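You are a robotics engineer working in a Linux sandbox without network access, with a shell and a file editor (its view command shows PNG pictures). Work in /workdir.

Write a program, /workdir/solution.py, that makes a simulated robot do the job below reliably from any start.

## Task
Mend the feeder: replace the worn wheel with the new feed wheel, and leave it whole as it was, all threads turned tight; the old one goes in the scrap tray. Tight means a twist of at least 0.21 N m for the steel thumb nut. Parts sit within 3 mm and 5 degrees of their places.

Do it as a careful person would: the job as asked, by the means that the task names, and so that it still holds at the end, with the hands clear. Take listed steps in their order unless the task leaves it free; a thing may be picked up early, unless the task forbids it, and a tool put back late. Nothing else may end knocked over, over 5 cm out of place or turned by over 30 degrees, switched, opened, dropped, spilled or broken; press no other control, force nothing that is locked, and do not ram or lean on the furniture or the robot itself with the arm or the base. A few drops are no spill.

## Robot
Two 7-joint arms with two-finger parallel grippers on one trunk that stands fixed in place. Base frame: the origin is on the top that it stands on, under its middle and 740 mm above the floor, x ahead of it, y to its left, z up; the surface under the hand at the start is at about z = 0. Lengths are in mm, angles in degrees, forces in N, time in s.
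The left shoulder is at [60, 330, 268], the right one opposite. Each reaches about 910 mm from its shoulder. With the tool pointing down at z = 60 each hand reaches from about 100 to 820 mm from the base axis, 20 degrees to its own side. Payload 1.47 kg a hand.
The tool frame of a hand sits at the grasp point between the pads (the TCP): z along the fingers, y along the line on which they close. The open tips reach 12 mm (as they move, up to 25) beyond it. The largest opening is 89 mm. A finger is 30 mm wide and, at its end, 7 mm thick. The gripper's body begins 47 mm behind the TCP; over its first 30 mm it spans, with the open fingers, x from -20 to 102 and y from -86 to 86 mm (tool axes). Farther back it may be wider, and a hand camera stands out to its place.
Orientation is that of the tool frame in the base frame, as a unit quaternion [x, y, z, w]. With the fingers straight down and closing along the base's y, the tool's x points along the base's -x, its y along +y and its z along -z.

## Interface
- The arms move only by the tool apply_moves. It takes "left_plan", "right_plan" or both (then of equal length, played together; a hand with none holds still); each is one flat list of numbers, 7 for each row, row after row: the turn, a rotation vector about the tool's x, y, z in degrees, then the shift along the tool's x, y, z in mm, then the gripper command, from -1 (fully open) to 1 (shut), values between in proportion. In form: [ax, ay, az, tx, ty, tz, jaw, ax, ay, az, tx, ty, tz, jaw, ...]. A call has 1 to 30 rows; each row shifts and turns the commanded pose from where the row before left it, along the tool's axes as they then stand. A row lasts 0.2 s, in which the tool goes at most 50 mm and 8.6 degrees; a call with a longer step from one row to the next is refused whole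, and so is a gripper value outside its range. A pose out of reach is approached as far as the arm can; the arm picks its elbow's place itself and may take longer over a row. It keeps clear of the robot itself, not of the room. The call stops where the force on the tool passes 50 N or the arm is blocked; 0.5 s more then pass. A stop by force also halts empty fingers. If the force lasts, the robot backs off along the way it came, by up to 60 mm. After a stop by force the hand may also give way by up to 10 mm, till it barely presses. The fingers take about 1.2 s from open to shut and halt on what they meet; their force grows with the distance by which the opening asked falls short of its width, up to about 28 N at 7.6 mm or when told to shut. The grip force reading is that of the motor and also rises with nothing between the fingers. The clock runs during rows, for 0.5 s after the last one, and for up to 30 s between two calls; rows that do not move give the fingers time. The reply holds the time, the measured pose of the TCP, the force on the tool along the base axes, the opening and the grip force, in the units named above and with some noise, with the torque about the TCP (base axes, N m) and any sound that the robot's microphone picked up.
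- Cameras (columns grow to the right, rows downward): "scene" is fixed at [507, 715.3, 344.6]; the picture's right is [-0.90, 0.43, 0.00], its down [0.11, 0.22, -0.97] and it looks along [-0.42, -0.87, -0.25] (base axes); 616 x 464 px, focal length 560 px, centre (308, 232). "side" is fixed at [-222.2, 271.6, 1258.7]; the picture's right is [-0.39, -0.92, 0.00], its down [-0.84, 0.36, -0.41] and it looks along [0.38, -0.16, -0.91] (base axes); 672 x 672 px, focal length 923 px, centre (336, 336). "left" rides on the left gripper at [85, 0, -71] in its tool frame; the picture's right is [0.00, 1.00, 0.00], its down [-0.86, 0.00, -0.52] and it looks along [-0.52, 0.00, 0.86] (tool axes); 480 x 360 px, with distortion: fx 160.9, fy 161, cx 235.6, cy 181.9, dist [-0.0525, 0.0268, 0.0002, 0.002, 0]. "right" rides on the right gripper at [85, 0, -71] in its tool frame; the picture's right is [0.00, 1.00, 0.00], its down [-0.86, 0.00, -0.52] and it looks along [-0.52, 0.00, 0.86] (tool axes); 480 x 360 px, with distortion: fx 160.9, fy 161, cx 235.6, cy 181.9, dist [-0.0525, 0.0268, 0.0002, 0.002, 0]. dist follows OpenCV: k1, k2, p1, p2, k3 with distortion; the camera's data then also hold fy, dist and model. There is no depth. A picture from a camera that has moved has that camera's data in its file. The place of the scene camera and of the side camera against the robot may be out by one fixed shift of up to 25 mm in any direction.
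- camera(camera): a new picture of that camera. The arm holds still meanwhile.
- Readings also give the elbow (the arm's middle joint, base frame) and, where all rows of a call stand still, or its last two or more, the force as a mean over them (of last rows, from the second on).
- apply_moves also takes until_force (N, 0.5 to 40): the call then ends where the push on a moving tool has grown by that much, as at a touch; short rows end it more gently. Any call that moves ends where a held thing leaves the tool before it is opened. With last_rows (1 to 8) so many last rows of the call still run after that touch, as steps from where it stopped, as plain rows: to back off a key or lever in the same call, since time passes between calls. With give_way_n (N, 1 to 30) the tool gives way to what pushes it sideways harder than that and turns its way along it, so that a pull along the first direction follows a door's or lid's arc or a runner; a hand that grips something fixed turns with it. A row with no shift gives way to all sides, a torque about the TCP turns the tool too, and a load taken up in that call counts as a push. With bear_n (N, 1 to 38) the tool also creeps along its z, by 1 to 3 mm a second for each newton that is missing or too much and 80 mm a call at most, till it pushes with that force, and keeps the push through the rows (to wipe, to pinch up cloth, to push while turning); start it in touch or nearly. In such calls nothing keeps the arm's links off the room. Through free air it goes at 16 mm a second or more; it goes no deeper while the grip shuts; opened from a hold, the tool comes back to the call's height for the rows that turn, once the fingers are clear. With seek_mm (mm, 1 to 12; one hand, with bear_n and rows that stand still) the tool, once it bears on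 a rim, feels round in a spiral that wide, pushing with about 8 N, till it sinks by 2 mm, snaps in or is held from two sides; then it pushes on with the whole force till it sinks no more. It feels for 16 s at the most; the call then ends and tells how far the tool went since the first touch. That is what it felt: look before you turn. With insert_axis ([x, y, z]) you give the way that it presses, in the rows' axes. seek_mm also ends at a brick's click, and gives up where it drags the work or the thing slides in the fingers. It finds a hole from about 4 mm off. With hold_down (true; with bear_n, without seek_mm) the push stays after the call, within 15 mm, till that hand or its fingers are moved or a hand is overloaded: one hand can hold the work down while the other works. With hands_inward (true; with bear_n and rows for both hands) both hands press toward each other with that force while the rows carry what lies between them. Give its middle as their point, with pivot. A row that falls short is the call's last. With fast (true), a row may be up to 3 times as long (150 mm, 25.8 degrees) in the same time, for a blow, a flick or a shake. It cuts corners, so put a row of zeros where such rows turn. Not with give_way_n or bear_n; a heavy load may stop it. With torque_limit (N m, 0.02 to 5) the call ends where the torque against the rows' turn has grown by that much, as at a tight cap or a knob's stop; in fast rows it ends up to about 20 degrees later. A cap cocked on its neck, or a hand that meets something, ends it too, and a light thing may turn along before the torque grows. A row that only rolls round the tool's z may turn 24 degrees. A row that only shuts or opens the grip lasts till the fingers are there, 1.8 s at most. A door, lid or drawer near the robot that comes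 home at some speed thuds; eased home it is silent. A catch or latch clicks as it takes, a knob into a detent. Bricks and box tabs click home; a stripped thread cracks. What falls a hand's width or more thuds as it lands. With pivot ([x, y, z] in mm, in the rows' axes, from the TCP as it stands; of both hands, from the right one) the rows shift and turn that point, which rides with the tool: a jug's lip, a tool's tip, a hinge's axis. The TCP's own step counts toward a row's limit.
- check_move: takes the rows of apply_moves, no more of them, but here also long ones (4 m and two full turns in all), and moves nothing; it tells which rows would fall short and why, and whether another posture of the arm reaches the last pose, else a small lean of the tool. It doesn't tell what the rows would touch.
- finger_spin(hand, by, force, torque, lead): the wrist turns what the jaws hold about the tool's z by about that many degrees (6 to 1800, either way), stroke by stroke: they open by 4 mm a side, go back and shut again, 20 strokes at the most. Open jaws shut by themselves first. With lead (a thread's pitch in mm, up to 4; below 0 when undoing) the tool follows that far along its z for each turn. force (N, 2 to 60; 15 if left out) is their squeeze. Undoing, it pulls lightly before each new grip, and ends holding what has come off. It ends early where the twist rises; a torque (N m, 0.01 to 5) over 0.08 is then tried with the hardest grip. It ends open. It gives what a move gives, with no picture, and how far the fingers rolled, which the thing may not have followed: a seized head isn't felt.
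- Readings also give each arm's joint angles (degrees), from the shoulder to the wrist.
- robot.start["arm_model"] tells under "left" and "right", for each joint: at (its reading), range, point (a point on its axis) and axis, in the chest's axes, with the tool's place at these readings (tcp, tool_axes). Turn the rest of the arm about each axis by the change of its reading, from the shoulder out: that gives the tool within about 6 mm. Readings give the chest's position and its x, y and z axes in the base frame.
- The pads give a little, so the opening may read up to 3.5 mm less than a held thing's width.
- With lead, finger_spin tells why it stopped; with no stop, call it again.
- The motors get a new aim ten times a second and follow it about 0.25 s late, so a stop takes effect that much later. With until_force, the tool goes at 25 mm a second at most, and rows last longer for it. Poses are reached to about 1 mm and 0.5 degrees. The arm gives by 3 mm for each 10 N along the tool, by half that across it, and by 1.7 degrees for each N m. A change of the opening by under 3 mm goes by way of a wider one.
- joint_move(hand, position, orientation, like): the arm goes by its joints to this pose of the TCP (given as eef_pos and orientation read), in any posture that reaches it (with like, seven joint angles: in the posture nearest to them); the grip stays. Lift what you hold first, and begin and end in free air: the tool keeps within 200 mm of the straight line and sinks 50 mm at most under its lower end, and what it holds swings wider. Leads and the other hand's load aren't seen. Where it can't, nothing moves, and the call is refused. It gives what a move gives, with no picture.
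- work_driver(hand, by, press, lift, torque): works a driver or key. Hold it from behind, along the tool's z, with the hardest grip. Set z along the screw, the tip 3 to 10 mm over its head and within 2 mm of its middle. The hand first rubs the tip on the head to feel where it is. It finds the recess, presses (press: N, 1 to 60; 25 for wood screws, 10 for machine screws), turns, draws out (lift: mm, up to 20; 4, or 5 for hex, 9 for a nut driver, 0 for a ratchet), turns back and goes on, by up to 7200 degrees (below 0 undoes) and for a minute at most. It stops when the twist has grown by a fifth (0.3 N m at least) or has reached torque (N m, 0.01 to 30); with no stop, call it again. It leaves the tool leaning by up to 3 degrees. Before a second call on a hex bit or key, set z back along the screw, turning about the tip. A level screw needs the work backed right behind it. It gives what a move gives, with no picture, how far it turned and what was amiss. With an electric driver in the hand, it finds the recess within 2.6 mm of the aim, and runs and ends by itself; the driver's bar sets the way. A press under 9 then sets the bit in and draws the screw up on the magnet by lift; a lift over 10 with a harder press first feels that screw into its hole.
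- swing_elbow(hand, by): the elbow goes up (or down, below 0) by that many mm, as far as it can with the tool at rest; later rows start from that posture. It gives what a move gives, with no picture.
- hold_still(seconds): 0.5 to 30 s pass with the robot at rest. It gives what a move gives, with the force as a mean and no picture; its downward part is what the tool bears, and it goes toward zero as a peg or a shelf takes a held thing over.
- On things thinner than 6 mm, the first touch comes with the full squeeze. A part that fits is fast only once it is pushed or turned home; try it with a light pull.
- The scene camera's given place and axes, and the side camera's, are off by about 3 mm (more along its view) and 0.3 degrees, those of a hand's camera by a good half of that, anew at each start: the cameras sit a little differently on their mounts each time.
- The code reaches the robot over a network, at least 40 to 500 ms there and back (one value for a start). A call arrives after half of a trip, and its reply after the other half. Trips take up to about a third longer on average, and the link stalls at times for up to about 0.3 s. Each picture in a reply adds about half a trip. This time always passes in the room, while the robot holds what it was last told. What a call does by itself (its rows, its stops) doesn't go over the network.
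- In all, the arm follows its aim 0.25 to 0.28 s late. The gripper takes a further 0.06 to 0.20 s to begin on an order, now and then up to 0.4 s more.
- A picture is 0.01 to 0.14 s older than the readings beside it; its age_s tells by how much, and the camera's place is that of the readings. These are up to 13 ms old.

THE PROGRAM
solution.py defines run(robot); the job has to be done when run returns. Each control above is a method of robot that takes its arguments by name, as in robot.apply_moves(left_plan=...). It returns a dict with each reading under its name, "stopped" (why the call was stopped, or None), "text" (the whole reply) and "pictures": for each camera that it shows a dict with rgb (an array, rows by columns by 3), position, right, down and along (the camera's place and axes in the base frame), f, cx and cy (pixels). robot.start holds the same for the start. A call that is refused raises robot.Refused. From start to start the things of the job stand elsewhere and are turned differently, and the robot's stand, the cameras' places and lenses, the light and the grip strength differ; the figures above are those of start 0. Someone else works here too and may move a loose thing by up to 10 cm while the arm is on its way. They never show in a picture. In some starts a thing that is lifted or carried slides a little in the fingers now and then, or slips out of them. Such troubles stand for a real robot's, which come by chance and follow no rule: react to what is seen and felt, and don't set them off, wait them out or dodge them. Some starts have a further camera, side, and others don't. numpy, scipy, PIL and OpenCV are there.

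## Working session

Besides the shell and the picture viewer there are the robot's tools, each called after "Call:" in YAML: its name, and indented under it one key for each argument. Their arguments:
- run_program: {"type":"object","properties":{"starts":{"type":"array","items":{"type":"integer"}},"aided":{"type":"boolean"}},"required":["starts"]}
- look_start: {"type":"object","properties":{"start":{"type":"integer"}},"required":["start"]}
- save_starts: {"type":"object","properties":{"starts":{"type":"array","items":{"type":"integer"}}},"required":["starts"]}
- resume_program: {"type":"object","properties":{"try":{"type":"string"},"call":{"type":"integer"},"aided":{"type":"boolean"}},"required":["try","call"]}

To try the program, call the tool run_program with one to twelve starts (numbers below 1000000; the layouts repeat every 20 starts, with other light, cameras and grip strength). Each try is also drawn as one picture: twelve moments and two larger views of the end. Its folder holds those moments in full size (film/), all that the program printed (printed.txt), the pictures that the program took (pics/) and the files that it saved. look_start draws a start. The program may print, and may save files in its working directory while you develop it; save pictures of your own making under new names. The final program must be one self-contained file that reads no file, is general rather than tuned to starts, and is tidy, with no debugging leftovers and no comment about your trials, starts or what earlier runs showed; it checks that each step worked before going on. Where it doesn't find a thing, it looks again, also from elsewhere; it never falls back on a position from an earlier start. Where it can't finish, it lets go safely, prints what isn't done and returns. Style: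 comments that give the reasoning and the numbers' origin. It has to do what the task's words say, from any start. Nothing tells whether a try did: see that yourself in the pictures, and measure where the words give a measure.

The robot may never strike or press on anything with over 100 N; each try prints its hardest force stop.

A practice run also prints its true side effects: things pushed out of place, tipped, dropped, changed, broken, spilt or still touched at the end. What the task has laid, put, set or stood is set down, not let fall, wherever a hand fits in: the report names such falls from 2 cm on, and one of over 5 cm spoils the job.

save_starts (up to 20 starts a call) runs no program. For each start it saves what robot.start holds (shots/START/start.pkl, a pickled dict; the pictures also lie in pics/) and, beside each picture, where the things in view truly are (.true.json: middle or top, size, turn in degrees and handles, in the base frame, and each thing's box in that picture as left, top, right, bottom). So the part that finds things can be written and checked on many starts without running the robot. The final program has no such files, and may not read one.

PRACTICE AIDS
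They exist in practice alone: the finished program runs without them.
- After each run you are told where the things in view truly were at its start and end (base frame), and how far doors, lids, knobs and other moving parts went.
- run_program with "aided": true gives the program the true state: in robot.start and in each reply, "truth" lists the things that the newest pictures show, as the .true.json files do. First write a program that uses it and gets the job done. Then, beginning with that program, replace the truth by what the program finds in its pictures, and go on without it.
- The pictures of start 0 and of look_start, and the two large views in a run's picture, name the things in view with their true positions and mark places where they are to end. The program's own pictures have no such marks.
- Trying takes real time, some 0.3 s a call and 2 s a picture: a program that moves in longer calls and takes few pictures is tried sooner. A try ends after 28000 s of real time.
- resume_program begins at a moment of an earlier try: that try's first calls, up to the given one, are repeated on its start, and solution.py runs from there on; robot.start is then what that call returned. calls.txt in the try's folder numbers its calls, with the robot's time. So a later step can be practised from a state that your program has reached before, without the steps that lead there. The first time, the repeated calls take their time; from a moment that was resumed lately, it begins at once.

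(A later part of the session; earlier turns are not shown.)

Call:
run_program:
  starts: [73,66,63,77,76,60,71,74]
  aided: true

```text
start 73: the program ran to its end; ended at 1244 s after 616 calls; force stops 0; side effects: none; picture: runs/025_start73/film.png
truly, at the start (base frame, mm): feeder cover middle [193.0, 130.0, 98.0], turned -90.0 degrees; feed wheel middle [58.0, 237.0, 9.0], turned -20.0 degrees; pinch roller middle [223.0, 130.0, 57.0], turned -90.0 degrees; brass collar middle [170.0, 130.0, 75.0], turned -90.0 degrees; steel thumb nut middle [162.0, 202.0, 97.0], turned -90.0 degrees; steel thumb nut middle [162.0, 58.0, 97.0], turned -90.0 degrees; worn wheel middle [170.0, 130.0, 57.0], turned -90.0 degrees; scrap tray top [110.0, -185.0, 4.0], turned -55.0 degrees
truly, at the end (base frame, mm): feeder cover middle [193.0, 130.0, 97.0], turned -90.0 degrees; feed wheel middle [58.0, 237.0, 9.0], turned -20.0 degrees; pinch roller middle [223.0, 130.0, 57.0], turned -90.0 degrees; brass collar middle [170.0, 130.0, 75.0], turned -90.0 degrees; steel thumb nut middle [75.0, 288.0, 8.0], turned 9.0 degrees; steel thumb nut middle [133.0, -23.0, 8.0], turned -64.0 degrees; worn wheel middle [170.0, 130.0, 57.0], turned -90.0 degrees; scrap tray top [110.0, -185.0, 4.0], turned -55.0 degrees; leaflet middle [425.0, 129.0, 133.0], turned -94.0 degrees
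[145 #70] Trouble: the part slipped in the fingers.
[284 #138] Trouble: the part slipped in the fingers.
[470 #234] Trouble: the fingers have no room at the second thumb nut.
[659 #328] Trouble: the fingers have no room at the second thumb nut.
[848 #421] Trouble: the fingers have no room at the second thumb nut.
[1042 #516] Trouble: the fingers have no room at the second thumb nut.
[1227 #613] Trouble: the fingers have no room at the second thumb nut.
[1244 #616] Not done: take off the second thumb nut; take off the cover; take off the collar; scrap the worn wheel; put on the feed wheel; put on the collar; put on the cover; screw on the first thumb nut; screw on the second thumb nut; tighten the first thumb nut; tighten the second thumb nut.

start 66: the program ran to its end; ended at 1392 s after 627 calls; force stops 0; side effects: none; picture: runs/025_start66/film.png
truly, at the start (base frame, mm): feeder cover middle [243.0, 180.0, 98.0], turned -90.0 degrees; feed wheel middle [77.0, 218.0, 9.0], turned -60.0 degrees; pinch roller middle [273.0, 180.0, 57.0], turned -90.0 degrees; brass collar middle [220.0, 180.0, 75.0], turned -90.0 degrees; steel thumb nut middle [212.0, 252.0, 97.0], turned -90.0 degrees; steel thumb nut middle [212.0, 108.0, 97.0], turned -90.0 degrees; worn wheel middle [220.0, 180.0, 57.0], turned -90.0 degrees; scrap tray top [180.0, -135.0, 4.0], turned -47.0 degrees; leaflet middle [524.0, 127.0, 133.0], turned -91.0 degrees; scrap tray middle [180.0, -135.0, 14.0], turned -47.0 degrees
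truly, at the end (base frame, mm): feeder cover middle [244.0, 181.0, 97.0], turned -90.0 degrees; feed wheel middle [77.0, 218.0, 9.0], turned -60.0 degrees; pinch roller middle [273.0, 180.0, 57.0], turned -90.0 degrees; brass collar middle [220.0, 180.0, 75.0], turned -90.0 degrees; steel thumb nut middle [254.0, 531.0, 8.0], turned -134.0 degrees; steel thumb nut middle [215.0, 21.0, 8.0], turned -28.0 degrees; worn wheel middle [220.0, 180.0, 57.0], turned -90.0 degrees; scrap tray top [180.0, -135.0, 4.0], turned -47.0 degrees; leaflet middle [524.0, 127.0, 133.0], turned -91.0 degrees; scrap tray middle [180.0, -135.0, 14.0], turned -47.0 degrees
[292 #140] Trouble: the part slipped in the fingers.
[495 #233] Trouble: the fingers have no room at the second thumb nut.
[718 #331] Trouble: the fingers did not close on the second thumb nut.
[941 #430] Trouble: the fingers did not close on the second thumb nut.
[1143 #524] Trouble: the fingers have no room at the second thumb nut.
[1379 #622] Trouble: the fingers did not close on the second thumb nut.
[1392 #627] Not done: take off the second thumb nut; take off the cover; take off the collar; scrap the worn wheel; put on the feed wheel; put on the collar; put on the cover; screw on the first thumb nut; screw on the second thumb nut; tighten the first thumb nut; tighten the second thumb nut.

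start 63: the program ran to its end; ended at 1583 s after 1037 calls; force stops 0; side effects: none; picture: runs/025_start63/film.png
truly, at the start (base frame, mm): feeder cover middle [143.0, 130.0, 98.0], turned -90.0 degrees; feed wheel middle [136.0, -68.0, 9.0], turned 161.0 degrees; pinch roller middle [173.0, 130.0, 57.0], turned -90.0 degrees; steel thumb nut middle [112.0, 202.0, 97.0], turned -90.0 degrees; steel thumb nut middle [112.0, 58.0, 97.0], turned -90.0 degrees; scrap tray top [178.0, -239.0, 4.0], turned -87.0 degrees; leaflet middle [432.0, 118.0, 133.0], turned -95.0 degrees; scrap tray middle [178.0, -239.0, 14.0], turned -87.0 degrees
truly, at the end (base frame, mm): feeder cover middle [142.0, 129.0, 97.0], turned -90.0 degrees; feed wheel middle [120.0, 130.0, 57.0], turned -29.0 degrees; pinch roller middle [173.0, 131.0, 57.0], turned -90.0 degrees; steel thumb nut middle [112.0, 202.0, 97.0], turned 179.0 degrees; steel thumb nut middle [112.0, 58.0, 97.0], turned -118.0 degrees; worn wheel middle [177.0, -240.0, 13.0], turned -116.0 degrees; scrap tray top [178.0, -239.0, 4.0], turned -87.0 degrees; leaflet middle [432.0, 118.0, 133.0], turned -95.0 degrees
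[138 #80] Trouble: the part slipped in the fingers.
[439 #252] Trouble: the part slipped in the fingers.
[507 #295] Trouble: the part slipped in the fingers.
[586 #363] Trouble: the left arm did not get to [174. 499. 170.]: it fell short.
[847 #529] Trouble: the left arm did not get to [ 178. -238.  170.]: stopped in row 1 (left hand): the arm was blocked (arm near the robot's body); the commanded pose is now the measured one.
[980 #620] Trouble: the part slipped in the fingers.
[1164 #752] Trouble: the part slipped in the fingers.
[1368 #879] Trouble: the part slipped in the fingers.
[1582 #1037] The feeder is mended.

start 77: the program ran to its end; ended at 780 s after 505 calls; force stops 0; side effects: none; picture: runs/025_start77/film.png
truly, at the start (base frame, mm): feeder cover middle [343.0, 130.0, 98.0], turned -90.0 degrees; feed wheel middle [173.0, 125.0, 9.0], turned -156.0 degrees; steel thumb nut middle [312.0, 202.0, 97.0], turned -90.0 degrees; steel thumb nut middle [312.0, 58.0, 97.0], turned -90.0 degrees; worn wheel middle [320.0, 130.0, 57.0], turned -90.0 degrees; scrap tray top [148.0, -72.0, 4.0], turned -163.0 degrees; leaflet middle [613.0, 191.0, 133.0], turned -98.0 degrees; scrap tray middle [148.0, -72.0, 14.0], turned -163.0 degrees
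truly, at the end (base frame, mm): feeder cover middle [343.0, 129.0, 97.0], turned -90.0 degrees; feed wheel middle [319.0, 130.0, 57.0], turned -89.0 degrees; pinch roller middle [373.0, 130.0, 57.0], turned -90.0 degrees; steel thumb nut middle [349.0, 292.0, 8.0], turned -168.0 degrees; steel thumb nut middle [493.0, 113.0, 11.0], turned -172.0 degrees; worn wheel middle [154.0, -71.0, 13.0], turned -145.0 degrees; scrap tray top [147.0, -72.0, 4.0], turned -163.0 degrees; scrap tray middle [147.0, -72.0, 14.0], turned -163.0 degrees; leaflet middle [622.0, 192.0, 133.0], turned -96.0 degrees
[247 #147] Trouble: the part slipped in the fingers.
[382 #231] Trouble: the part slipped in the fingers.
[426 #257] Trouble: the part slipped in the fingers.
[583 #386] Trouble: the part slipped in the fingers.
[620 #415] Trouble: the fingers have no room at the first thumb nut.
[667 #441] Trouble: the fingers did not close on the first thumb nut.
[714 #468] Trouble: the fingers did not close on the first thumb nut.
[741 #486] Trouble: the fingers have no room at the first thumb nut.
[767 #502] Trouble: the fingers have no room at the first thumb nut.
[780 #505] Not done: screw on the first thumb nut; screw on the second thumb nut; tighten the first thumb nut; tighten the second thumb nut.

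start 76: the program ran to its end; ended at 1671 s after 864 calls; force stops 0; side effects: none; picture: runs/025_start76/film.png
truly, at the start (base frame, mm): feeder cover middle [343.0, 180.0, 98.0], turned -90.0 degrees; feed wheel middle [190.0, 53.0, 9.0], turned 98.0 degrees; steel thumb nut middle [312.0, 252.0, 97.0], turned -90.0 degrees; steel thumb nut middle [312.0, 108.0, 97.0], turned -90.0 degrees; worn wheel middle [320.0, 180.0, 57.0], turned -90.0 degrees; scrap tray top [296.0, -136.0, 4.0], turned -95.0 degrees; leaflet middle [584.0, 132.0, 133.0], turned -91.0 degrees; scrap tray middle [296.0, -136.0, 14.0], turned -95.0 degrees
truly, at the end (base frame, mm): feeder cover middle [344.0, 179.0, 97.0], turned -90.0 degrees; feed wheel middle [319.0, 180.0, 57.0], turned -30.0 degrees; steel thumb nut middle [-36.0, 66.0, 8.0], turned -153.0 degrees; steel thumb nut middle [99.0, 266.0, 8.0], turned -152.0 degrees; worn wheel middle [300.0, -130.0, 13.0], turned -64.0 degrees; scrap tray top [296.0, -137.0, 4.0], turned -95.0 degrees; leaflet middle [584.0, 132.0, 133.0], turned -91.0 degrees; scrap tray middle [296.0, -137.0, 14.0], turned -95.0 degrees
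[171 #85] Trouble: the part slipped in the fingers.
[361 #176] Trouble: the part slipped in the fingers.
[456 #219] Trouble: the fingers have no room at the second thumb nut.
[495 #237] Trouble: the fingers have no room at the second thumb nut.
[533 #255] Trouble: the fingers have no room at the second thumb nut.
[573 #273] Trouble: the fingers have no room at the second thumb nut.
[673 #320] Trouble: the part slipped in the fingers.
[756 #365] Trouble: the part slipped in the fingers.
[873 #430] Trouble: the part slipped in the fingers.
[987 #490] Trouble: the feed wheel has shifted in the fingers.
[1055 #529] Trouble: the feed wheel has shifted in the fingers.
[1121 #566] Trouble: the feed wheel has shifted in the fingers.
[1188 #605] Trouble: the feed wheel has shifted in the fingers.
[1404 #723] Trouble: the part slipped in the fingers.
[1474 #769] Trouble: the fingers have no room at the first thumb nut.
[1507 #787] Trouble: the fingers have no room at the first thumb nut.
[1543 #805] Trouble: the fingers have no room at the first thumb nut.
[1581 #824] Trouble: the fingers have no room at the first thumb nut.
[1618 #843] Trouble: the fingers have no room at the first thumb nut.
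[1656 #861] Trouble: the fingers have no room at the first thumb nut.
[1671 #864] Not done: screw on the first thumb nut; screw on the second thumb nut; tighten the first thumb nut; tighten the second thumb nut.

start 60: the program ran to its end; ended at 1028 s after 560 calls; force stops 0; side effects: none; picture: runs/025_start60/film.png
truly, at the start (base frame, mm): feeder cover middle [193.0, 130.0, 98.0], turned -90.0 degrees; feed wheel middle [303.0, 8.0, 9.0], turned -126.0 degrees; pinch roller middle [223.0, 130.0, 57.0], turned -90.0 degrees; steel thumb nut middle [162.0, 202.0, 97.0], turned -90.0 degrees; steel thumb nut middle [162.0, 58.0, 97.0], turned -90.0 degrees; worn wheel middle [170.0, 130.0, 57.0], turned -90.0 degrees; scrap tray top [258.0, -168.0, 4.0], turned -69.0 degrees; leaflet middle [493.0, 121.0, 133.0], turned -86.0 degrees; scrap tray middle [258.0, -168.0, 14.0], turned -69.0 degrees
truly, at the end (base frame, mm): feeder cover middle [193.0, 130.0, 98.0], turned -90.0 degrees; feed wheel middle [303.0, 8.0, 9.0], turned -126.0 degrees; pinch roller middle [223.0, 130.0, 57.0], turned -90.0 degrees; steel thumb nut middle [162.0, 202.0, 97.0], turned -90.0 degrees; steel thumb nut middle [25.0, -34.0, 8.0], turned 41.0 degrees; worn wheel middle [170.0, 130.0, 57.0], turned -90.0 degrees; scrap tray top [258.0, -168.0, 4.0], turned -69.0 degrees; leaflet middle [493.0, 121.0, 133.0], turned -86.0 degrees; scrap tray middle [258.0, -168.0, 14.0], turned -69.0 degrees
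[142 #76] Trouble: the part slipped in the fingers.
[299 #169] Trouble: the fingers have no room at the first thumb nut.
[467 #262] Trouble: the fingers have no room at the first thumb nut.
[654 #363] Trouble: the fingers did not close on the first thumb nut.
[828 #457] Trouble: the fingers have no room at the first thumb nut.
[1016 #555] Trouble: the fingers did not close on the first thumb nut.
[1028 #560] Not done: take off the first thumb nut; take off the second thumb nut; take off the cover; take off the collar; scrap the worn wheel; put on the feed wheel; put on the collar; put on the cover; screw on the first thumb nut; screw on the second thumb nut; tighten the first thumb nut; tighten the second thumb nut.

start 71: the program ran to its end; ended at 1240 s after 776 calls; force stops 0; side effects: none; picture: runs/025_start71/film.png
truly, at the start (base frame, mm): feeder cover middle [343.0, 80.0, 98.0], turned -90.0 degrees; feed wheel middle [116.0, -38.0, 9.0], turned 42.0 degrees; steel thumb nut middle [312.0, 152.0, 97.0], turned -90.0 degrees; steel thumb nut middle [312.0, 8.0, 97.0], turned -90.0 degrees; worn wheel middle [320.0, 80.0, 57.0], turned -90.0 degrees; scrap tray top [325.0, -136.0, 4.0], turned 166.0 degrees; leaflet middle [596.0, -81.0, 133.0], turned -97.0 degrees; scrap tray middle [325.0, -136.0, 14.0], turned 166.0 degrees
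truly, at the end (base frame, mm): feeder cover middle [351.0, 305.0, 14.0], turned -5.0 degrees; feed wheel middle [465.0, 200.0, 9.0], turned 58.0 degrees; pinch roller middle [373.0, 80.0, 57.0], turned -90.0 degrees; brass collar middle [199.0, 80.0, 9.0], turned -145.0 degrees; brass collar middle [373.0, 80.0, 75.0], turned -90.0 degrees; steel thumb nut middle [226.0, -28.0, 8.0], turned -51.0 degrees; steel thumb nut middle [186.0, 181.0, 8.0], turned 36.0 degrees; worn wheel middle [326.0, -139.0, 13.0], turned 166.0 degrees; scrap tray top [326.0, -136.0, 4.0], turned 166.0 degrees; leaflet middle [596.0, -81.0, 133.0], turned -97.0 degrees; scrap tray middle [326.0, -136.0, 14.0], turned 166.0 degrees
[133 #72] Trouble: the part slipped in the fingers.
[190 #123] Trouble: the left arm did not get to [ 55. 102.  32.]: it fell short.
[225 #145] Trouble: the part slipped in the fingers.
[369 #227] Trouble: the part slipped in the fingers.
[428 #263] Trouble: the part slipped in the fingers.
[555 #353] Trouble: the part slipped in the fingers.
[668 #420] Trouble: the part slipped in the fingers.
[806 #507] Trouble: the part slipped in the fingers.
[846 #533] Trouble: the part slipped in the fingers.
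[887 #561] Trouble: the fingers met something beside the feed wheel.
[1218 #763] Trouble: the feed wheel cannot be got to lie as it has to.
[1240 #776] Not done: put on the feed wheel; put on the collar; put on the cover; screw on the first thumb nut; screw on the second thumb nut; tighten the first thumb nut; tighten the second thumb nut.

start 74: the program ran to its end; ended at 1155 s after 591 calls; force stops 0; side effects: none; picture: runs/025_start74/film.png
truly, at the start (base frame, mm): feeder cover middle [293.0, 230.0, 98.0], turned -90.0 degrees; feed wheel middle [395.0, 3.0, 9.0], turned -62.0 degrees; steel thumb nut middle [262.0, 302.0, 97.0], turned -90.0 degrees; steel thumb nut middle [262.0, 158.0, 97.0], turned -90.0 degrees; worn wheel middle [270.0, 230.0, 57.0], turned -90.0 degrees; scrap tray top [250.0, -53.0, 4.0], turned -97.0 degrees; leaflet middle [531.0, 273.0, 133.0], turned -88.0 degrees; scrap tray middle [250.0, -53.0, 14.0], turned -97.0 degrees
truly, at the end (base frame, mm): feeder cover middle [199.0, 500.0, 14.0], turned 51.0 degrees; feed wheel middle [377.0, 53.0, 9.0], turned 96.0 degrees; pinch roller middle [323.0, 230.0, 57.0], turned -90.0 degrees; brass collar middle [186.0, 79.0, 9.0], turned -151.0 degrees; brass collar middle [323.0, 230.0, 75.0], turned -90.0 degrees; steel thumb nut middle [307.0, 416.0, 8.0], turned -43.0 degrees; steel thumb nut middle [305.0, 65.0, 8.0], turned -101.0 degrees; worn wheel middle [253.0, -52.0, 13.0], turned -97.0 degrees; scrap tray top [250.0, -54.0, 4.0], turned -97.0 degrees; scrap tray middle [250.0, -54.0, 14.0], turned -97.0 degrees; leaflet middle [531.0, 273.0, 133.0], turned -88.0 degrees
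[301 #145] Trouble: the part slipped in the fingers.
[394 #188] Trouble: the part slipped in the fingers.
[435 #211] Trouble: the fingers did not close on the collar.
[483 #235] Trouble: the fingers did not close on the collar.
[528 #260] Trouble: the fingers met something beside the collar.
[674 #337] Trouble: the part slipped in the fingers.
[1117 #562] Trouble: the feed wheel cannot be got to lie as it has to.
[1124 #567] Trouble: it found no way there; nothing moved.
[1128 #571] Trouble: it found no way there; nothing moved.
[1132 #575] Trouble: it found no way there; nothing moved.
[1136 #579] Trouble: it found no way there; nothing moved.
[1139 #583] Trouble: it found no way there; nothing moved.
[1155 #591] Not done: put on the feed wheel; put on the collar; put on the cover; screw on the first thumb nut; screw on the second thumb nut; tighten the first thumb nut; tighten the second thumb nut.
```

```bash
cd /workdir && ls && wc -l src/*.py && cat mk.sh && cat lg.sh
```

```text
__pycache__
clean.py
dev.py
e1.py
e10.py
e11.py
e12.py
e13.py
e2.py
e20.py
e21.py
e3.py
e4.py
e5.py
e6.py
e7.py
e8.py
e9.py
ed.py
fk.py
fk2.py
fk3.py
fk4.py
lg.sh
lib0.py
lib1.py
mk.sh
mont.py
per.py
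pics
pk.py
pr.sh
runs
s1.py
shots
solution.py
src
src_v1
start0
t1.py
t2.py
t3.py
t4.py
t5.py
t6.py
t7.py
t8.py
tab.py
tb.py
u1.py
u2.py
u3.py
u4.py
u5.py
u6.py
u7.py
v
w1.py
x1.py
x2.py
x3.py
x4.py
x5.py
x6.py
x7.py
  214 src/a_head.py
  320 src/b_see.py
  234 src/c_arm.py
  692 src/d_job.py
   52 src/z_dbg.py
   34 src/z_drop.py
   15 src/z_probe.py
 1561 total
#!/bin/bash
cd /workdir
cat src/a_head.py src/b_see.py src/c_arm.py src/d_job.py > dev.py
grep -vE "^\s*print\('[A-Z]{4,}'" dev.py > clean.py
if [ "$1" = clean ]; then cp clean.py solution.py; else cat dev.py src/z_dbg.py $1 > solution.py; fi
python3 -m py_compile solution.py && python3 -m pyflakes clean.py 2>/dev/null; wc -l solution.py
#!/bin/bash
# lg.sh run from to
awk -v a=$2 -v b=$3 '{ if ($1+0>0) n=$1+0; if (n>=a && n<=b) print }' runs/$1/log.txt | sed -E 's/the force on the tool changed.*/touch/; s/; the commanded pose.*//; s/^([0-9]+ (\[[0-9.]+\] )?)([a-z_]+>)*([a-z_]+>[a-z_]+>[a-z_]+)/\1\4/; s/\{.stopped in.*//' | cut -c1-${4:-200}
```

```bash
cd /workdir && cat src/a_head.py src/b_see.py
```

```text
"""Mend the wire feeder: swap the worn wheel for the new feed wheel.

The order is the leaflet's, first backward and then forward: thumb nuts, cover and collar come
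off and are parked on the table, the worn wheel goes into the scrap tray, then the new wheel,
the collar, the cover and the nuts go on. The left hand does all of it and sees with its own
camera; the right arm waits at the side.

Lengths are in mm, angles in degrees, forces in N, twists in N m, all in the base frame unless
said otherwise. The hand's attitude is given by its yaw (where its camera side points, seen from
above) and its lean about the line on which the fingers close (0 is straight down; above 0 the
camera side is raised).
"""
from dataclasses import dataclass
from functools import partial
from itertools import product

import cv2
import numpy as np
from scipy.ndimage import distance_transform_edt, gaussian_filter1d, map_coordinates
from scipy.optimize import least_squares
from scipy.spatial.transform import Rotation


class Mishap(Exception):
    """A step did not work out; it may be tried again."""


# -------------------------------------------------------------------------------------- geometry

def wrap(angle, period=360.):
    return (angle + period / 2) % period - period / 2


def bearing(vector):
    return np.degrees(np.arctan2(vector[1], vector[0]))


def apart(a, b):
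    """The distance between points, seen from above."""
    return np.linalg.norm(np.asarray(a)[..., :2] - np.asarray(b)[..., :2], axis=-1)


def grid(xs, ys):
    return np.stack(np.meshgrid(xs, ys, indexing='ij'), -1)


def at_height(xy, z):
    xy = np.asarray(xy, float)[..., :2]
    return np.concatenate([xy, np.broadcast_to(z, xy.shape[:-1])[..., None]], -1)


def ring(radius, count=48):
    angles = np.linspace(0, 2 * np.pi, count, endpoint=False)
    return radius * np.stack([np.cos(angles), np.sin(angles)], -1)


def disc(radius, bottom, top, middle=(0, 0)):
    return np.vstack([at_height(ring(radius, 24) + middle, z) for z in (bottom, top)])


def box(xs, ys, zs):
    return np.array(list(product(xs, ys, zs)), float)


class Pose:
    """A frame, given by its origin and by how it is turned about z, then its y, then its x."""

    def __init__(self, place, yaw=0., pitch=0., roll=0., axes=None):
        self.place = np.array(place, float)
        self.axes = Rotation.from_euler('ZYX', [yaw, pitch, roll], degrees=True).as_matrix() \
            if axes is None else axes

    def __call__(self, points):
        """Where points lie that are given in this frame."""
        return self.place + np.asarray(points, float) @ self.axes.T

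    def __matmul__(self, other):
        return Pose(self(other.place), axes=self.axes @ other.axes)

    def inverse(self):
        return Pose(-self.place @ self.axes, axes=self.axes.T)

    def moved(self, shift=(0, 0, 0), turn=(0, 0, 0)):
        """Shifted, and turned about its origin by a rotation vector, both in the base's axes."""
        turn = Rotation.from_rotvec(np.array(turn, float), degrees=True).as_matrix()
        return Pose(self.place + shift, axes=turn @ self.axes)

    def putting(self, point, place):
        """Shifted so that a point given in this frame lies at a place."""
        return self.moved(place - self(point))

    @property
    def z(self):
        return self.place[2]

    @property
    def yaw(self):
        return bearing(self.axes[:, 0])

    @property
    def lean(self):
        return np.degrees(np.arcsin(np.clip(self.axes[2, 0], -1, 1)))

    @property
    def tilt(self):
        return np.degrees(np.arccos(np.clip(self.axes[2, 2], -1, 1)))


def hand_pose(place, yaw, lean=0., bank=0.):
    return Pose(place, yaw, -lean, 180 + bank)


# ------------------------------------------------------------------------------------ the things

# All sizes were measured with the hand camera and by touch. A solid is a list of convex pieces.
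# The feeder's own frame has the origin on the table under the cover's middle, x toward the motor.
SHAFT = (-23., 0.)       # the feed wheel's; the corners of its hex point along x
STUDS = ((-31., -72.), (-31., 72.))
SHAFT_TOP, STUD_TOP = 87., 97.
ROLLER_COLLAR = disc(11, 66, SHAFT_TOP, (30, 0))
FEEDER = [box((-85, 70), (-111, 111), (0, 8)),                        # foot plate
          box((-74, 63), (-95, 95), (8, 43)),                         # deck
          box((60, 175), (-24, 24), (0, 56)),                         # motor
          box((-4, 11), (42, 95), (43, 62)),                          # wire guides
          box((-4, 11), (-95, -42), (43, 62)),
          disc(26, 48, 66, (30, 0)), ROLLER_COLLAR,                     # pinch roller
          disc(4, 43, SHAFT_TOP, SHAFT),
          *(disc(7, 43, 84, stud) for stud in STUDS), *(disc(3, 84, STUD_TOP, stud) for stud in STUDS)]
COVER_SIZE = (98., 180.)
HUB_RADIUS = 16.3        # the wheels' steel hub
BORE_RADIUS = 7.         # halfway between the flats and the corners of their hex bore
LEAFLET_TOP = 265.
TRAY_SIZE = (110., 130.)
TRAY_RIM, TRAY_FLOOR = 28., 4.
TRAY = [box((-55, 55), (-65, 65), (0, TRAY_FLOOR)),
        *(box((51 * s, 55 * s), (-65, 65), (0, TRAY_RIM)) for s in (1, -1)),
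        *(box((-55, 55), (61 * s, 65 * s), (0, TRAY_RIM)) for s in (1, -1))]
# The mast, the plate at its foot, and each arm's flange and column, as high as the fingers are;
# farther up the robot keeps clear of itself.
ROBOT = [disc(50, 0, 115), box((0, 78), (-36, 36), (0, 115)),
         *(disc(r, 0, top, (60, y)) for y in (330, -330) for r, top in ((65, 16), (52, 115)))]
WALL_X = 580.            # the wall behind the table is at least this far off

TIGHT = 0.21         # what the task asks of a thumb nut
THREAD_PITCH = 1.    # M6
THREAD_TURNS = 6.5   # from the stud's tip to the cover

# Lowest and highest hue (degrees), saturation and value, once the picture is balanced so that the
# green mat has its usual colour MAT.
MAT = (80., 108., 96.)
COLOURS = {'mat': ((115, .14, .12), (190, 1, 9)),
           'yellow': ((40, .3, .3), (72, 1, 9)),
           'brass': ((33, .3, .06), (66, 1, 9)),
           'glaring brass': ((40, .07, .8), (70, 1, 9)),
           'orange': ((12, .45, .22), (39, 1, 9)),
           'brown': ((11, .2, .08), (34, .62, .62)),
           'red': ((-20, .35, .15), (10, 1, 9))}


@dataclass(eq=False)
class Part:
    """A part's own frame has the origin in the middle of its underside.

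    Its state is one of
      mounted  on its shaft or studs
      loose    upright on the mat
      astray   found in any other place or attitude
      held     in the hand, in a known way
      askew    in the hand, but it may sit anyhow
      lost     it has to be looked for
    """
    name: str
    colour: str
    solid: list          # the first piece is the one that shows its colour from above
    width: float         # between the pads
    seat: tuple          # its place in the feeder's frame
    state: str = 'mounted'
    pose: Pose = None    # as last seen or left
    hold: Pose = None    # its pose in the tool's frame, while in the hand
    turns: float = 0.    # of a nut on its stud: how far it is from the cover

    def __post_init__(self):
        self.points = np.vstack(self.solid)
        self.middle = self.solid[0].mean(0)
        self.bottom, self.top = self.solid[0][:, 2].min(), self.solid[0][:, 2].max()
        self.radius = apart(self.points, (0, 0)).max()
        self.is_nut, self.is_cover = self.colour == 'black', self.colour == 'yellow'
        self.is_wheel = self.colour in ('orange', 'brown')
        # A fallen cover may be taken the wrong way round, which puts its handle 7 mm off.
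        self.opening = self.width + (28 if self.is_cover else 14)
        # The turn after which it is the same again; the wheels have a hex bore.
        self.period = 360 if self.is_cover else 60 if self.is_wheel else 1
        # The pitches at which it can rest on a level floor; at 50 a nut leans on head and neck.
        self.rests = (0,) if self.is_cover else (0, 50, 90, 180) if self.is_nut else (0, 90)

    @property
    def placed(self):
        return self.state in ('mounted', 'loose', 'astray')

    def lowest(self, pose):
        return pose(self.points)[:, 2].min()


def feeder_parts():
    nut = [disc(14, 6, 16), disc(8.5, 0, 16)]   # knurled head and neck
    cover = [box((-49, 49), (-90, 90), (0, 4)), box((-2.5, 9.5), (-23, 23), (0, 27))]   # plate and handle
    return [Part('first thumb nut', 'black', nut, 28, (*STUDS[0], 89)),
            Part('second thumb nut', 'black', nut, 28, (*STUDS[1], 89)),
            Part('cover', 'yellow', cover, 12, (0, 0, 84)),
            Part('collar', 'brass', [disc(11, 0, 17)], 22, (*SHAFT, 66)),
            Part('worn wheel', 'brown', [disc(26, 0, 18)], 52, (*SHAFT, 48)),
            Part('feed wheel', 'orange', [disc(26, 0, 18)], 52, (*SHAFT, 48), 'lost')]


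# ---------------------------------------------------------------------------------------- seeing

class View:
    """A picture of the hand camera, with the means to project points into it."""

    def __init__(self, picture, mount):
        rgb = picture['rgb'].astype(np.float32)
        rgb[280:] = 0   # the gripper's own body, which mirrors the mat
        # The mat fills much of every picture, so it serves as the grey card.
        hue, saturation, _ = cv2.split(cv2.cvtColor(rgb / 255, cv2.COLOR_RGB2HSV))
        mat = (hue > 100) & (hue < 190) & (saturation > .18)
        if mat.mean() > .03:
            gains = np.float32(MAT) / np.median(rgb[mat], axis=0)
            rgb = np.minimum(rgb * gains, 255 * gains.min())   # what is burnt out stays white
        self.rgb = rgb / 255
        u, _, vt = np.linalg.svd(np.array([picture[k] for k in ('right', 'down', 'along')], float))
        self.given_axes, self.given_place = u @ vt, np.array(picture['position'], float)
        self.focal = np.array([picture['f'], picture.get('fy', picture['f'])])
        self.centre = np.array([picture['cx'], picture['cy']])
        self.distortion = picture.get('dist', np.zeros(5))
        self.set_mount(mount)

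    def set_mount(self, mount):
        """mount: how the camera truly sits against its given pose; a shift and a turn, in its axes."""
        self.place = self.given_place + mount[:3] @ self.given_axes
        self.axes = Rotation.from_rotvec(mount[3:], degrees=True).as_matrix() @ self.given_axes

    def project(self, points):
        q = (points - self.place) @ self.axes.T
        depth = np.maximum(q[..., 2], 1.)
        x, y = q[..., 0] / depth, q[..., 1] / depth
        r2 = np.minimum(x * x + y * y, 4)   # beyond the picture's corners the lens model means nothing
        k1, k2, p1, p2, k3 = self.distortion
        gain = 1 + r2 * (k1 + r2 * (k2 + r2 * k3))
        pixels = np.stack([x * gain + 2 * p1 * x * y + p2 * (r2 + 2 * x * x),
                           y * gain + 2 * p2 * x * y + p1 * (r2 + 2 * y * y)], -1)
        return pixels * self.focal + self.centre

    def colours(self, points):
        """The colours seen at a 2-D array of points; black outside the picture."""
        return sample(self.rgb, self.project(points))

    def contrast(self, colour):
        """A grey picture in which things of this colour stand out from what is round them."""
        if colour == 'brass':
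            # Its top is often far brighter than its side, so brightness is divided out.
            return (self.rgb[..., 0] - self.rgb[..., 2]) / (self.rgb.sum(-1) + .1)
        if colour == 'brown':
            # It lies between the green of the mat and the red of the tray, so only the hue tells.
            return cv2.GaussianBlur(np.float32(coloured(self.rgb, colour)), (0, 0), .8)
        weights = {'yellow': (.5, .5, -1), 'orange': (1, -.5, -.5), 'black': (0, -1, 0)}[colour]
        # The lens blurs light, not grey levels; with this power an edge stays where it is.
        return self.rgb ** 1.4 @ np.float32(weights)


def sample(picture, pixels):
    return cv2.remap(picture, np.ascontiguousarray(pixels, np.float32), None, cv2.INTER_LINEAR)


def coloured(rgb, colour):
    hsv = cv2.cvtColor(rgb, cv2.COLOR_RGB2HSV)
    if colour == 'black':
        # Black steel may shine grey, but it is never as green or as bright as the mat.
        value = hsv[..., 2]
        return (value > .005) & (value < .42) & (rgb[..., 1] - rgb[..., 0] < .02 + .08 * value) \
            & (rgb[..., 0] - rgb[..., 2] < .04)
    hsv[..., 0] = (hsv[..., 0] + 60) % 360 - 60
    return np.any([np.all((hsv >= low) & (hsv <= high), -1)
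                   for name, (low, high) in COLOURS.items() if name.endswith(colour)], 0)


def patches(view, colour, z, near, reach, step):
    """The box round each patch of a colour, taken to lie at z: middle, short and long side, the
    short side's bearing, and how much of the box the patch's hull fills."""
    k = np.arange(-reach, reach, step)
    points = grid(near[0] + k, near[1] + k)
    mask = coloured(view.colours(at_height(points, z)), colour).astype(np.uint8)
    mask = cv2.morphologyEx(mask, cv2.MORPH_OPEN, np.ones((3, 3), np.uint8))
    for contour in cv2.findContours(mask, cv2.RETR_EXTERNAL, cv2.CHAIN_APPROX_SIMPLE)[0]:
        hull = cv2.convexHull(points[contour[:, 0, 1], contour[:, 0, 0]].astype(np.float32))
        middle, (a, b), angle = cv2.minAreaRect(hull)
        if min(a, b) > 8:
            yield (np.array(middle), min(a, b) + step, max(a, b) + step,
                   angle if a < b else angle + 90, cv2.contourArea(hull) / (a * b))


def circles(middle, radii, count=48):
    """Level circles round a point, one in each row."""
    return middle + at_height([ring(radius, count) for radius in radii], 0)


def share(view, colour, points):
    return coloured(view.colours(points), colour).mean()


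def outline_of(part):
    """Points along the edges of a part's top face, in its frame; their outward normals; how far
    the side face goes down from each; and 1 or -1 as the part's colour lies inside or outside."""
    thickness = part.top - part.bottom
    if part.is_cover:
        a, b = np.array(COVER_SIZE) / 2
        rows = [(s * a, t, s, 0, thickness, 1) for s in (1, -1) for t in np.arange(4 - b, b - 3, 3)]
        rows += [(t, s * b, 0, s, thickness, 1) for s in (1, -1) for t in np.arange(4 - a, a - 3, 3)]
    else:
        # Grooves and knurls make the round parts look half a millimetre smaller.
        edges = [(part.radius - .5, thickness, 1)] + [(HUB_RADIUS, 0, -1)] * part.is_wheel
        rows = [(*radius * normal, *normal, depth, sense) for radius, depth, sense in edges for normal in ring(1)]
    rows = np.array(rows)
    return at_height(rows, part.top), at_height(rows[:, 2:], 0), rows[:, 4], rows[:, 5]


def outline_in(view, outline, pose):
    """Where an outline lies in a picture, and the direction there in which the part's colour ends."""
    points, normals, depth, sense = outline
    points, normals, up = pose(points), normals @ pose.axes.T, pose.axes[:, 2]
    # Where the camera sees a side face, the silhouette is that face's lower edge.
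    facing = np.sum((view.place - points) * normals, 1) > 0
    points -= (facing * depth)[:, None] * up
    pixels = view.project(points)
    along = view.project(points + .05 * np.cross(up, normals)) - pixels
    along /= np.maximum(np.linalg.norm(along, axis=1, keepdims=True), 1e-9)
    return pixels, along[:, ::-1] * (-1, 1) * sense[:, None]


def edges_near(contrast, pixels, directions, reach):
    """The steepest fall of a contrast picture within reach (px) of each point, and which are real."""
    offsets = np.arange(-reach - 2, reach + 2.1, .25)
    line = pixels[:, None] + offsets[:, None] * directions[:, None]
    profile = map_coordinates(contrast, [line[..., 1], line[..., 0]], order=1, cval=np.nan)
    fall = -4 * gaussian_filter1d(profile, 3, axis=1, order=1, mode='nearest')
    in_picture = np.isfinite(fall).all(1)
    fall = np.nan_to_num(fall)
    peak = 8 + np.argmax(fall[:, 8:-8], 1)
    a, b, c = (fall[np.arange(len(fall)), peak + i] for i in (-1, 0, 1))
    # A hidden stretch of the outline shows only noise, far weaker than the stretches in view.
    real = in_picture & (b >= np.maximum(a, c)) & (b > max(.008, .2 * np.percentile(b, 80)))
    offset = offsets[peak] + .125 * (a - c) / np.minimum(a - 2 * b + c, -1e-9)
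    return pixels + offset[:, None] * directions, real


def fit_edges(views, part, guess, doubt, calibrate=False):
    """Fit the outline of a part whose pose is nearly known to its edges in one or more pictures.

    doubt: how far the guess may be off along and about x, y and z. Returns the pose, the share of
    the outline that was found within half a pixel, and (with calibrate) the camera's mount.
    """
    outline = outline_of(part)
    contrasts = [view.contrast(part.colour) for view in views]
    # Unknown are the pose, how far blur moves all edges outward (px), and perhaps the mount, which
    # the robot's description puts within about 2 mm and 0.2 degrees.
    doubt = np.r_[doubt, .3, [2, 2, 2, .25, .25, .25] * calibrate]

    def predict(x):
        for view in views:
            if calibrate:
                view.set_mount(x[7:])
            yield outline_in(view, outline, guess.moved(x[:3], x[3:6]))

    def misses(x):
        return np.concatenate([(np.sum((edge - pixels) * directions, 1) - x[6])[real]
                               for (edge, real), (pixels, directions) in zip(found, predict(x))])

    def rough_cost(u):
        return np.r_[misses(u * doubt), u]

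    def fine_cost(u):
        # Edges are good to a quarter pixel; the logarithm keeps false ones from pulling.
        miss = misses(u * doubt) / .25
        return np.r_[.5 * np.sign(miss) * np.sqrt(np.log1p(miss ** 2)), u]

    u = np.zeros(len(doubt))
    for reach in (7, 4, 2, 2) if part.is_cover else (4, 3, 2):
        found = [edges_near(c, *where, reach) for c, where in zip(contrasts, predict(u * doubt))]
        # A rough start has many points far from their edges, so first let all of them pull.
        if reach > 2:
            u = least_squares(rough_cost, u, loss='soft_l1').x
        u = least_squares(fine_cost, u).x
    x = u * doubt
    return guess.moved(x[:3], x[3:6]), np.sum(np.abs(misses(x)) < .5) / (len(outline[0]) * len(views)), x[7:]


def by_its_bore(view, wheel, pose):
    """A wheel's pose turned so that its x points at a corner of the hex bore. On a circle between
    flats and corners the bore shows six times, so the phase of the sixth harmonic tells."""
    grey = view.colours(pose(circles((0, 0, wheel.top), BORE_RADIUS + np.array([-.4, 0, .4]), 72))).mean((0, 2))
    darkness = -np.minimum(grey, np.percentile(grey, 70))   # without the glints on the bore's edge
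    return pose @ Pose((0, 0, 0), -np.degrees(np.angle(np.fft.rfft(darkness)[6])) / 6)


def spot_cover(view, cover, floor, near):
    """The pose of the cover lying flat on this level, if the picture shows all of it, or None."""
    for middle, short, long, yaw, fill in patches(view, 'yellow', floor + cover.top, near, 450, 2.):
        # The steel deck mirrors the cover and may add to the patch.
        if -16 < short - COVER_SIZE[0] < 36 and -16 < long - COVER_SIZE[1] < 36 and fill > .8:
            pose, found, _ = fit_edges([view], cover, Pose([*middle, floor], yaw), (5, 5, 0, 0, 0, 3))
            # The stud holes, or the nuts over them, tell its one long side from the other.
            poses = pose, pose @ Pose((0, 0, 0), 180)
            holes = np.vstack([circles((*stud, cover.top), (1, 2, 3)) for stud in STUDS])
            light = [view.colours(way(holes)).mean() for way in poses]
            if found > .3 and 0 < min(light) < .85 * max(light):
                return poses[np.argmin(light)]
    return None


def spot_round(view, part, floor, near, reach):
    """The poses of the round parts of this kind that stand upright on this level, nearest first."""
    size = 2 * part.radius
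    guesses = [near[:2]]
    for middle, short, long, _, _ in patches(view, part.colour, floor + part.middle[2], near, reach, 1.):
        # Seen aslant, a part looks longer by its height times the slant.
        if .7 * size < short < 1.25 * size and long < 1.25 * size + part.top * apart(middle, view.place) / view.place[2]:
            guesses.append(middle)
    poses = []
    for guess in guesses:
        pose, found, _ = fit_edges([view], part, Pose([*guess, floor]), (5, 5, 0, 0, 0, 0))
        face = pose(circles((0, 0, part.top), part.radius * np.array([.72, .8])))
        beyond = part.radius + part.top * apart(guess, view.place) / view.place[2]
        # The leaflet shows all these parts too, but on white paper.
        if found > .3 and share(view, part.colour, face) > .4 \
                and share(view, 'red' if floor else 'mat', circles(pose.place, (beyond + 6, beyond + 12))) > .25:
            poses.append(by_its_bore(view, part, pose) if part.is_wheel else pose)
    return sorted(poses, key=lambda pose: apart(pose.place, near))


def spot_tray(view):
    """The tray's pose and whether all of it is in view, or None."""
    best = None
    for middle, short, long, yaw, _ in patches(view, 'red', TRAY_RIM, view.place, 500, 2.):
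        # The near walls add some 5 mm to the rim's size.
        error = abs(short - 5 - TRAY_SIZE[0]) + abs(long - 5 - TRAY_SIZE[1])
        if short > 60 and error < 80 and (best is None or error < best[0]):
            best = error, Pose([*middle, 0], yaw)
    return best and (best[1], best[0] < 18)


class Search:
    """The search for a part that may lie anyhow, in pictures from several sides.

    A guess is a row of the part's middle, yaw, pitch and roll. Its score is the share of its
    silhouette that runs along an edge with the part's colour inside; about 0.8 if it is right.
    """

    def __init__(self, part, views, look_alikes):
        self.part, self.views, self.masks = part, views, []
        self.random = np.random.default_rng()
        for view in views:
            mask = np.float32(coloured(view.rgb, part.colour))
            mask[195:, :190] = mask[195:, 285:] = 0   # the wide open fingers
            for points in look_alikes:
                cv2.fillConvexPoly(mask, cv2.convexHull(np.int32(view.project(points).round())), 0)
            self.masks.append(cv2.GaussianBlur(mask, (0, 0), .7))
        if part.is_cover:
            corners = np.array([(1, -1), (1, 1), (-1, 1), (-1, -1)]) * COVER_SIZE / 2
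            sides = np.linspace(corners, np.roll(corners, -1, 0), 9, axis=1).reshape(-1, 2)
            rims, normals = [at_height(sides, z) for z in (part.bottom, part.top)], np.repeat(ring(1, 4), 9, 0)
        else:
            # Their edges are rounded, so they look a little smaller than they are.
            rims, normals = part.points.reshape(-1, 24, 3), ring(1, 24)
            rims = rims - at_height(.4 * normals, 0) + np.sign(part.middle - rims) * (0, 0, 1.2)
        self.rims, self.normals = np.array(rims) - part.middle, at_height(normals, 0)

    def slopes(self, view, blur):
        """For each pixel the direction in which the part's colour falls off, of length 1 on an edge."""
        slope = -np.dstack(np.gradient(cv2.GaussianBlur(view.contrast(self.part.colour), (0, 0), blur))[::-1])
        size = 2 * int(2 * blur) + 3
        steepest = cv2.dilate(np.linalg.norm(slope, axis=-1), np.ones((size, size)))
        return slope / (steepest + .004 / blur)[..., None]   # the added slope is that of the grain

    def silhouettes(self, view, middles, axes):
        """In each direction round the part's axis, the pixel of the rim that stands out farthest."""
        to_camera = (view.place - middles)[:, None] @ axes - self.rims[0]
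        outward = self.normals * np.abs(to_camera[..., 2:])
        outward[..., 2] = -np.sign(to_camera[..., 2]) * np.sum(to_camera * self.normals, -1)
        farthest = np.einsum('gnk,rnk->gnr', outward, self.rims).argmax(-1)
        points = self.rims[farthest, np.arange(len(self.normals))]
        return view.project(middles[:, None] + points @ axes.transpose(0, 2, 1))

    def scores(self, guesses, slopes):
        axes, scores = Rotation.from_euler('ZYX', guesses[:, 3:], degrees=True).as_matrix(), []
        for view, slope, mask in zip(self.views, slopes, self.masks):
            corners = self.silhouettes(view, guesses[:, :3], axes)
            sides = corners - np.roll(corners, 1, 1)
            edge, normals = corners - sides / 2, sides[..., ::-1] * (1, -1)
            radii = edge - edge.mean(1, keepdims=True)
            normals *= np.sign(np.sum(normals * radii, (1, 2), keepdims=True))
            fits = np.maximum(np.sum(sample(slope, edge) * normals, -1), 0) * sample(mask, edge - .25 * radii)
            scores.append(fits.sum(1) / (np.linalg.norm(sides, axis=-1).sum(1) + 1e-6))
        return np.sort(scores, 0)[-3:].mean(0)   # in the other pictures it may be hidden

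    def climb(self, guesses, free=1):
        """Better the best guesses by small steps at random, in ever sharper pictures. Returns the
        score and pose of the very best. free: 1 for each column that may change."""
        radius = self.part.radius
        coarse = max(1, radius / 26)
        for keep, blur, step in ((200, 2.5 * coarse, 4 * coarse), (50, 2, 3), (20, .8, 1), (10, .8, .4)):
            slopes = [self.slopes(view, blur) for view in self.views]
            guesses = guesses[np.argsort(-self.scores(guesses, slopes))[:keep]]
            for _ in range(8):
                shape = len(guesses), 1000 // keep
                steps = self.random.normal(0, step, (*shape, 6)) * np.linspace(0, 1, shape[1])[:, None]
                tried = guesses[:, None] + steps * np.repeat((1, 120 / radius), 3) * free
                scores = self.scores(tried.reshape(-1, 6), slopes).reshape(shape)
                guesses = tried[np.arange(len(tried)), scores.argmax(1)]
        best = guesses[scores.max(1).argmax()]
        return scores.max(), Pose((0, 0, 0), *best[3:]).putting(self.part.middle, best[:3])

    def anyhow(self, places, count=4000):
        """The best pose in any attitude, starting from those places at which its colour shows."""
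        spread = .3 * self.part.radius
        votes = sum(sample(cv2.GaussianBlur(mask, (0, 0), spread), view.project(places))
                    for view, mask in zip(self.views, self.masks)).ravel().astype(float) ** 4 + 1e-12
        middles = self.random.choice(places.reshape(-1, 3), count, p=votes / votes.sum())
        widest = (180, 35, 35) if self.part.is_cover else (180, 180, 0)
        return self.climb(np.c_[middles, self.random.uniform(-1, 1, (count, 3)) * widest])

    def resting(self, near, floor, pitch):
        """The best pose near a point among those that rest on a level floor with this pitch."""
        part, pose = self.part, Pose((0, 0, 0), 0, pitch)
        z = floor + pose(part.middle)[2] - part.lowest(pose) - 1.2 * np.sin(np.radians(pitch))   # on a rounded edge
        return self.climb(np.array([(*near[:2], z, yaw, pitch, 0) for yaw in range(0, 360, 15)]), (1, 1, 0, 1, 0, 0))
```

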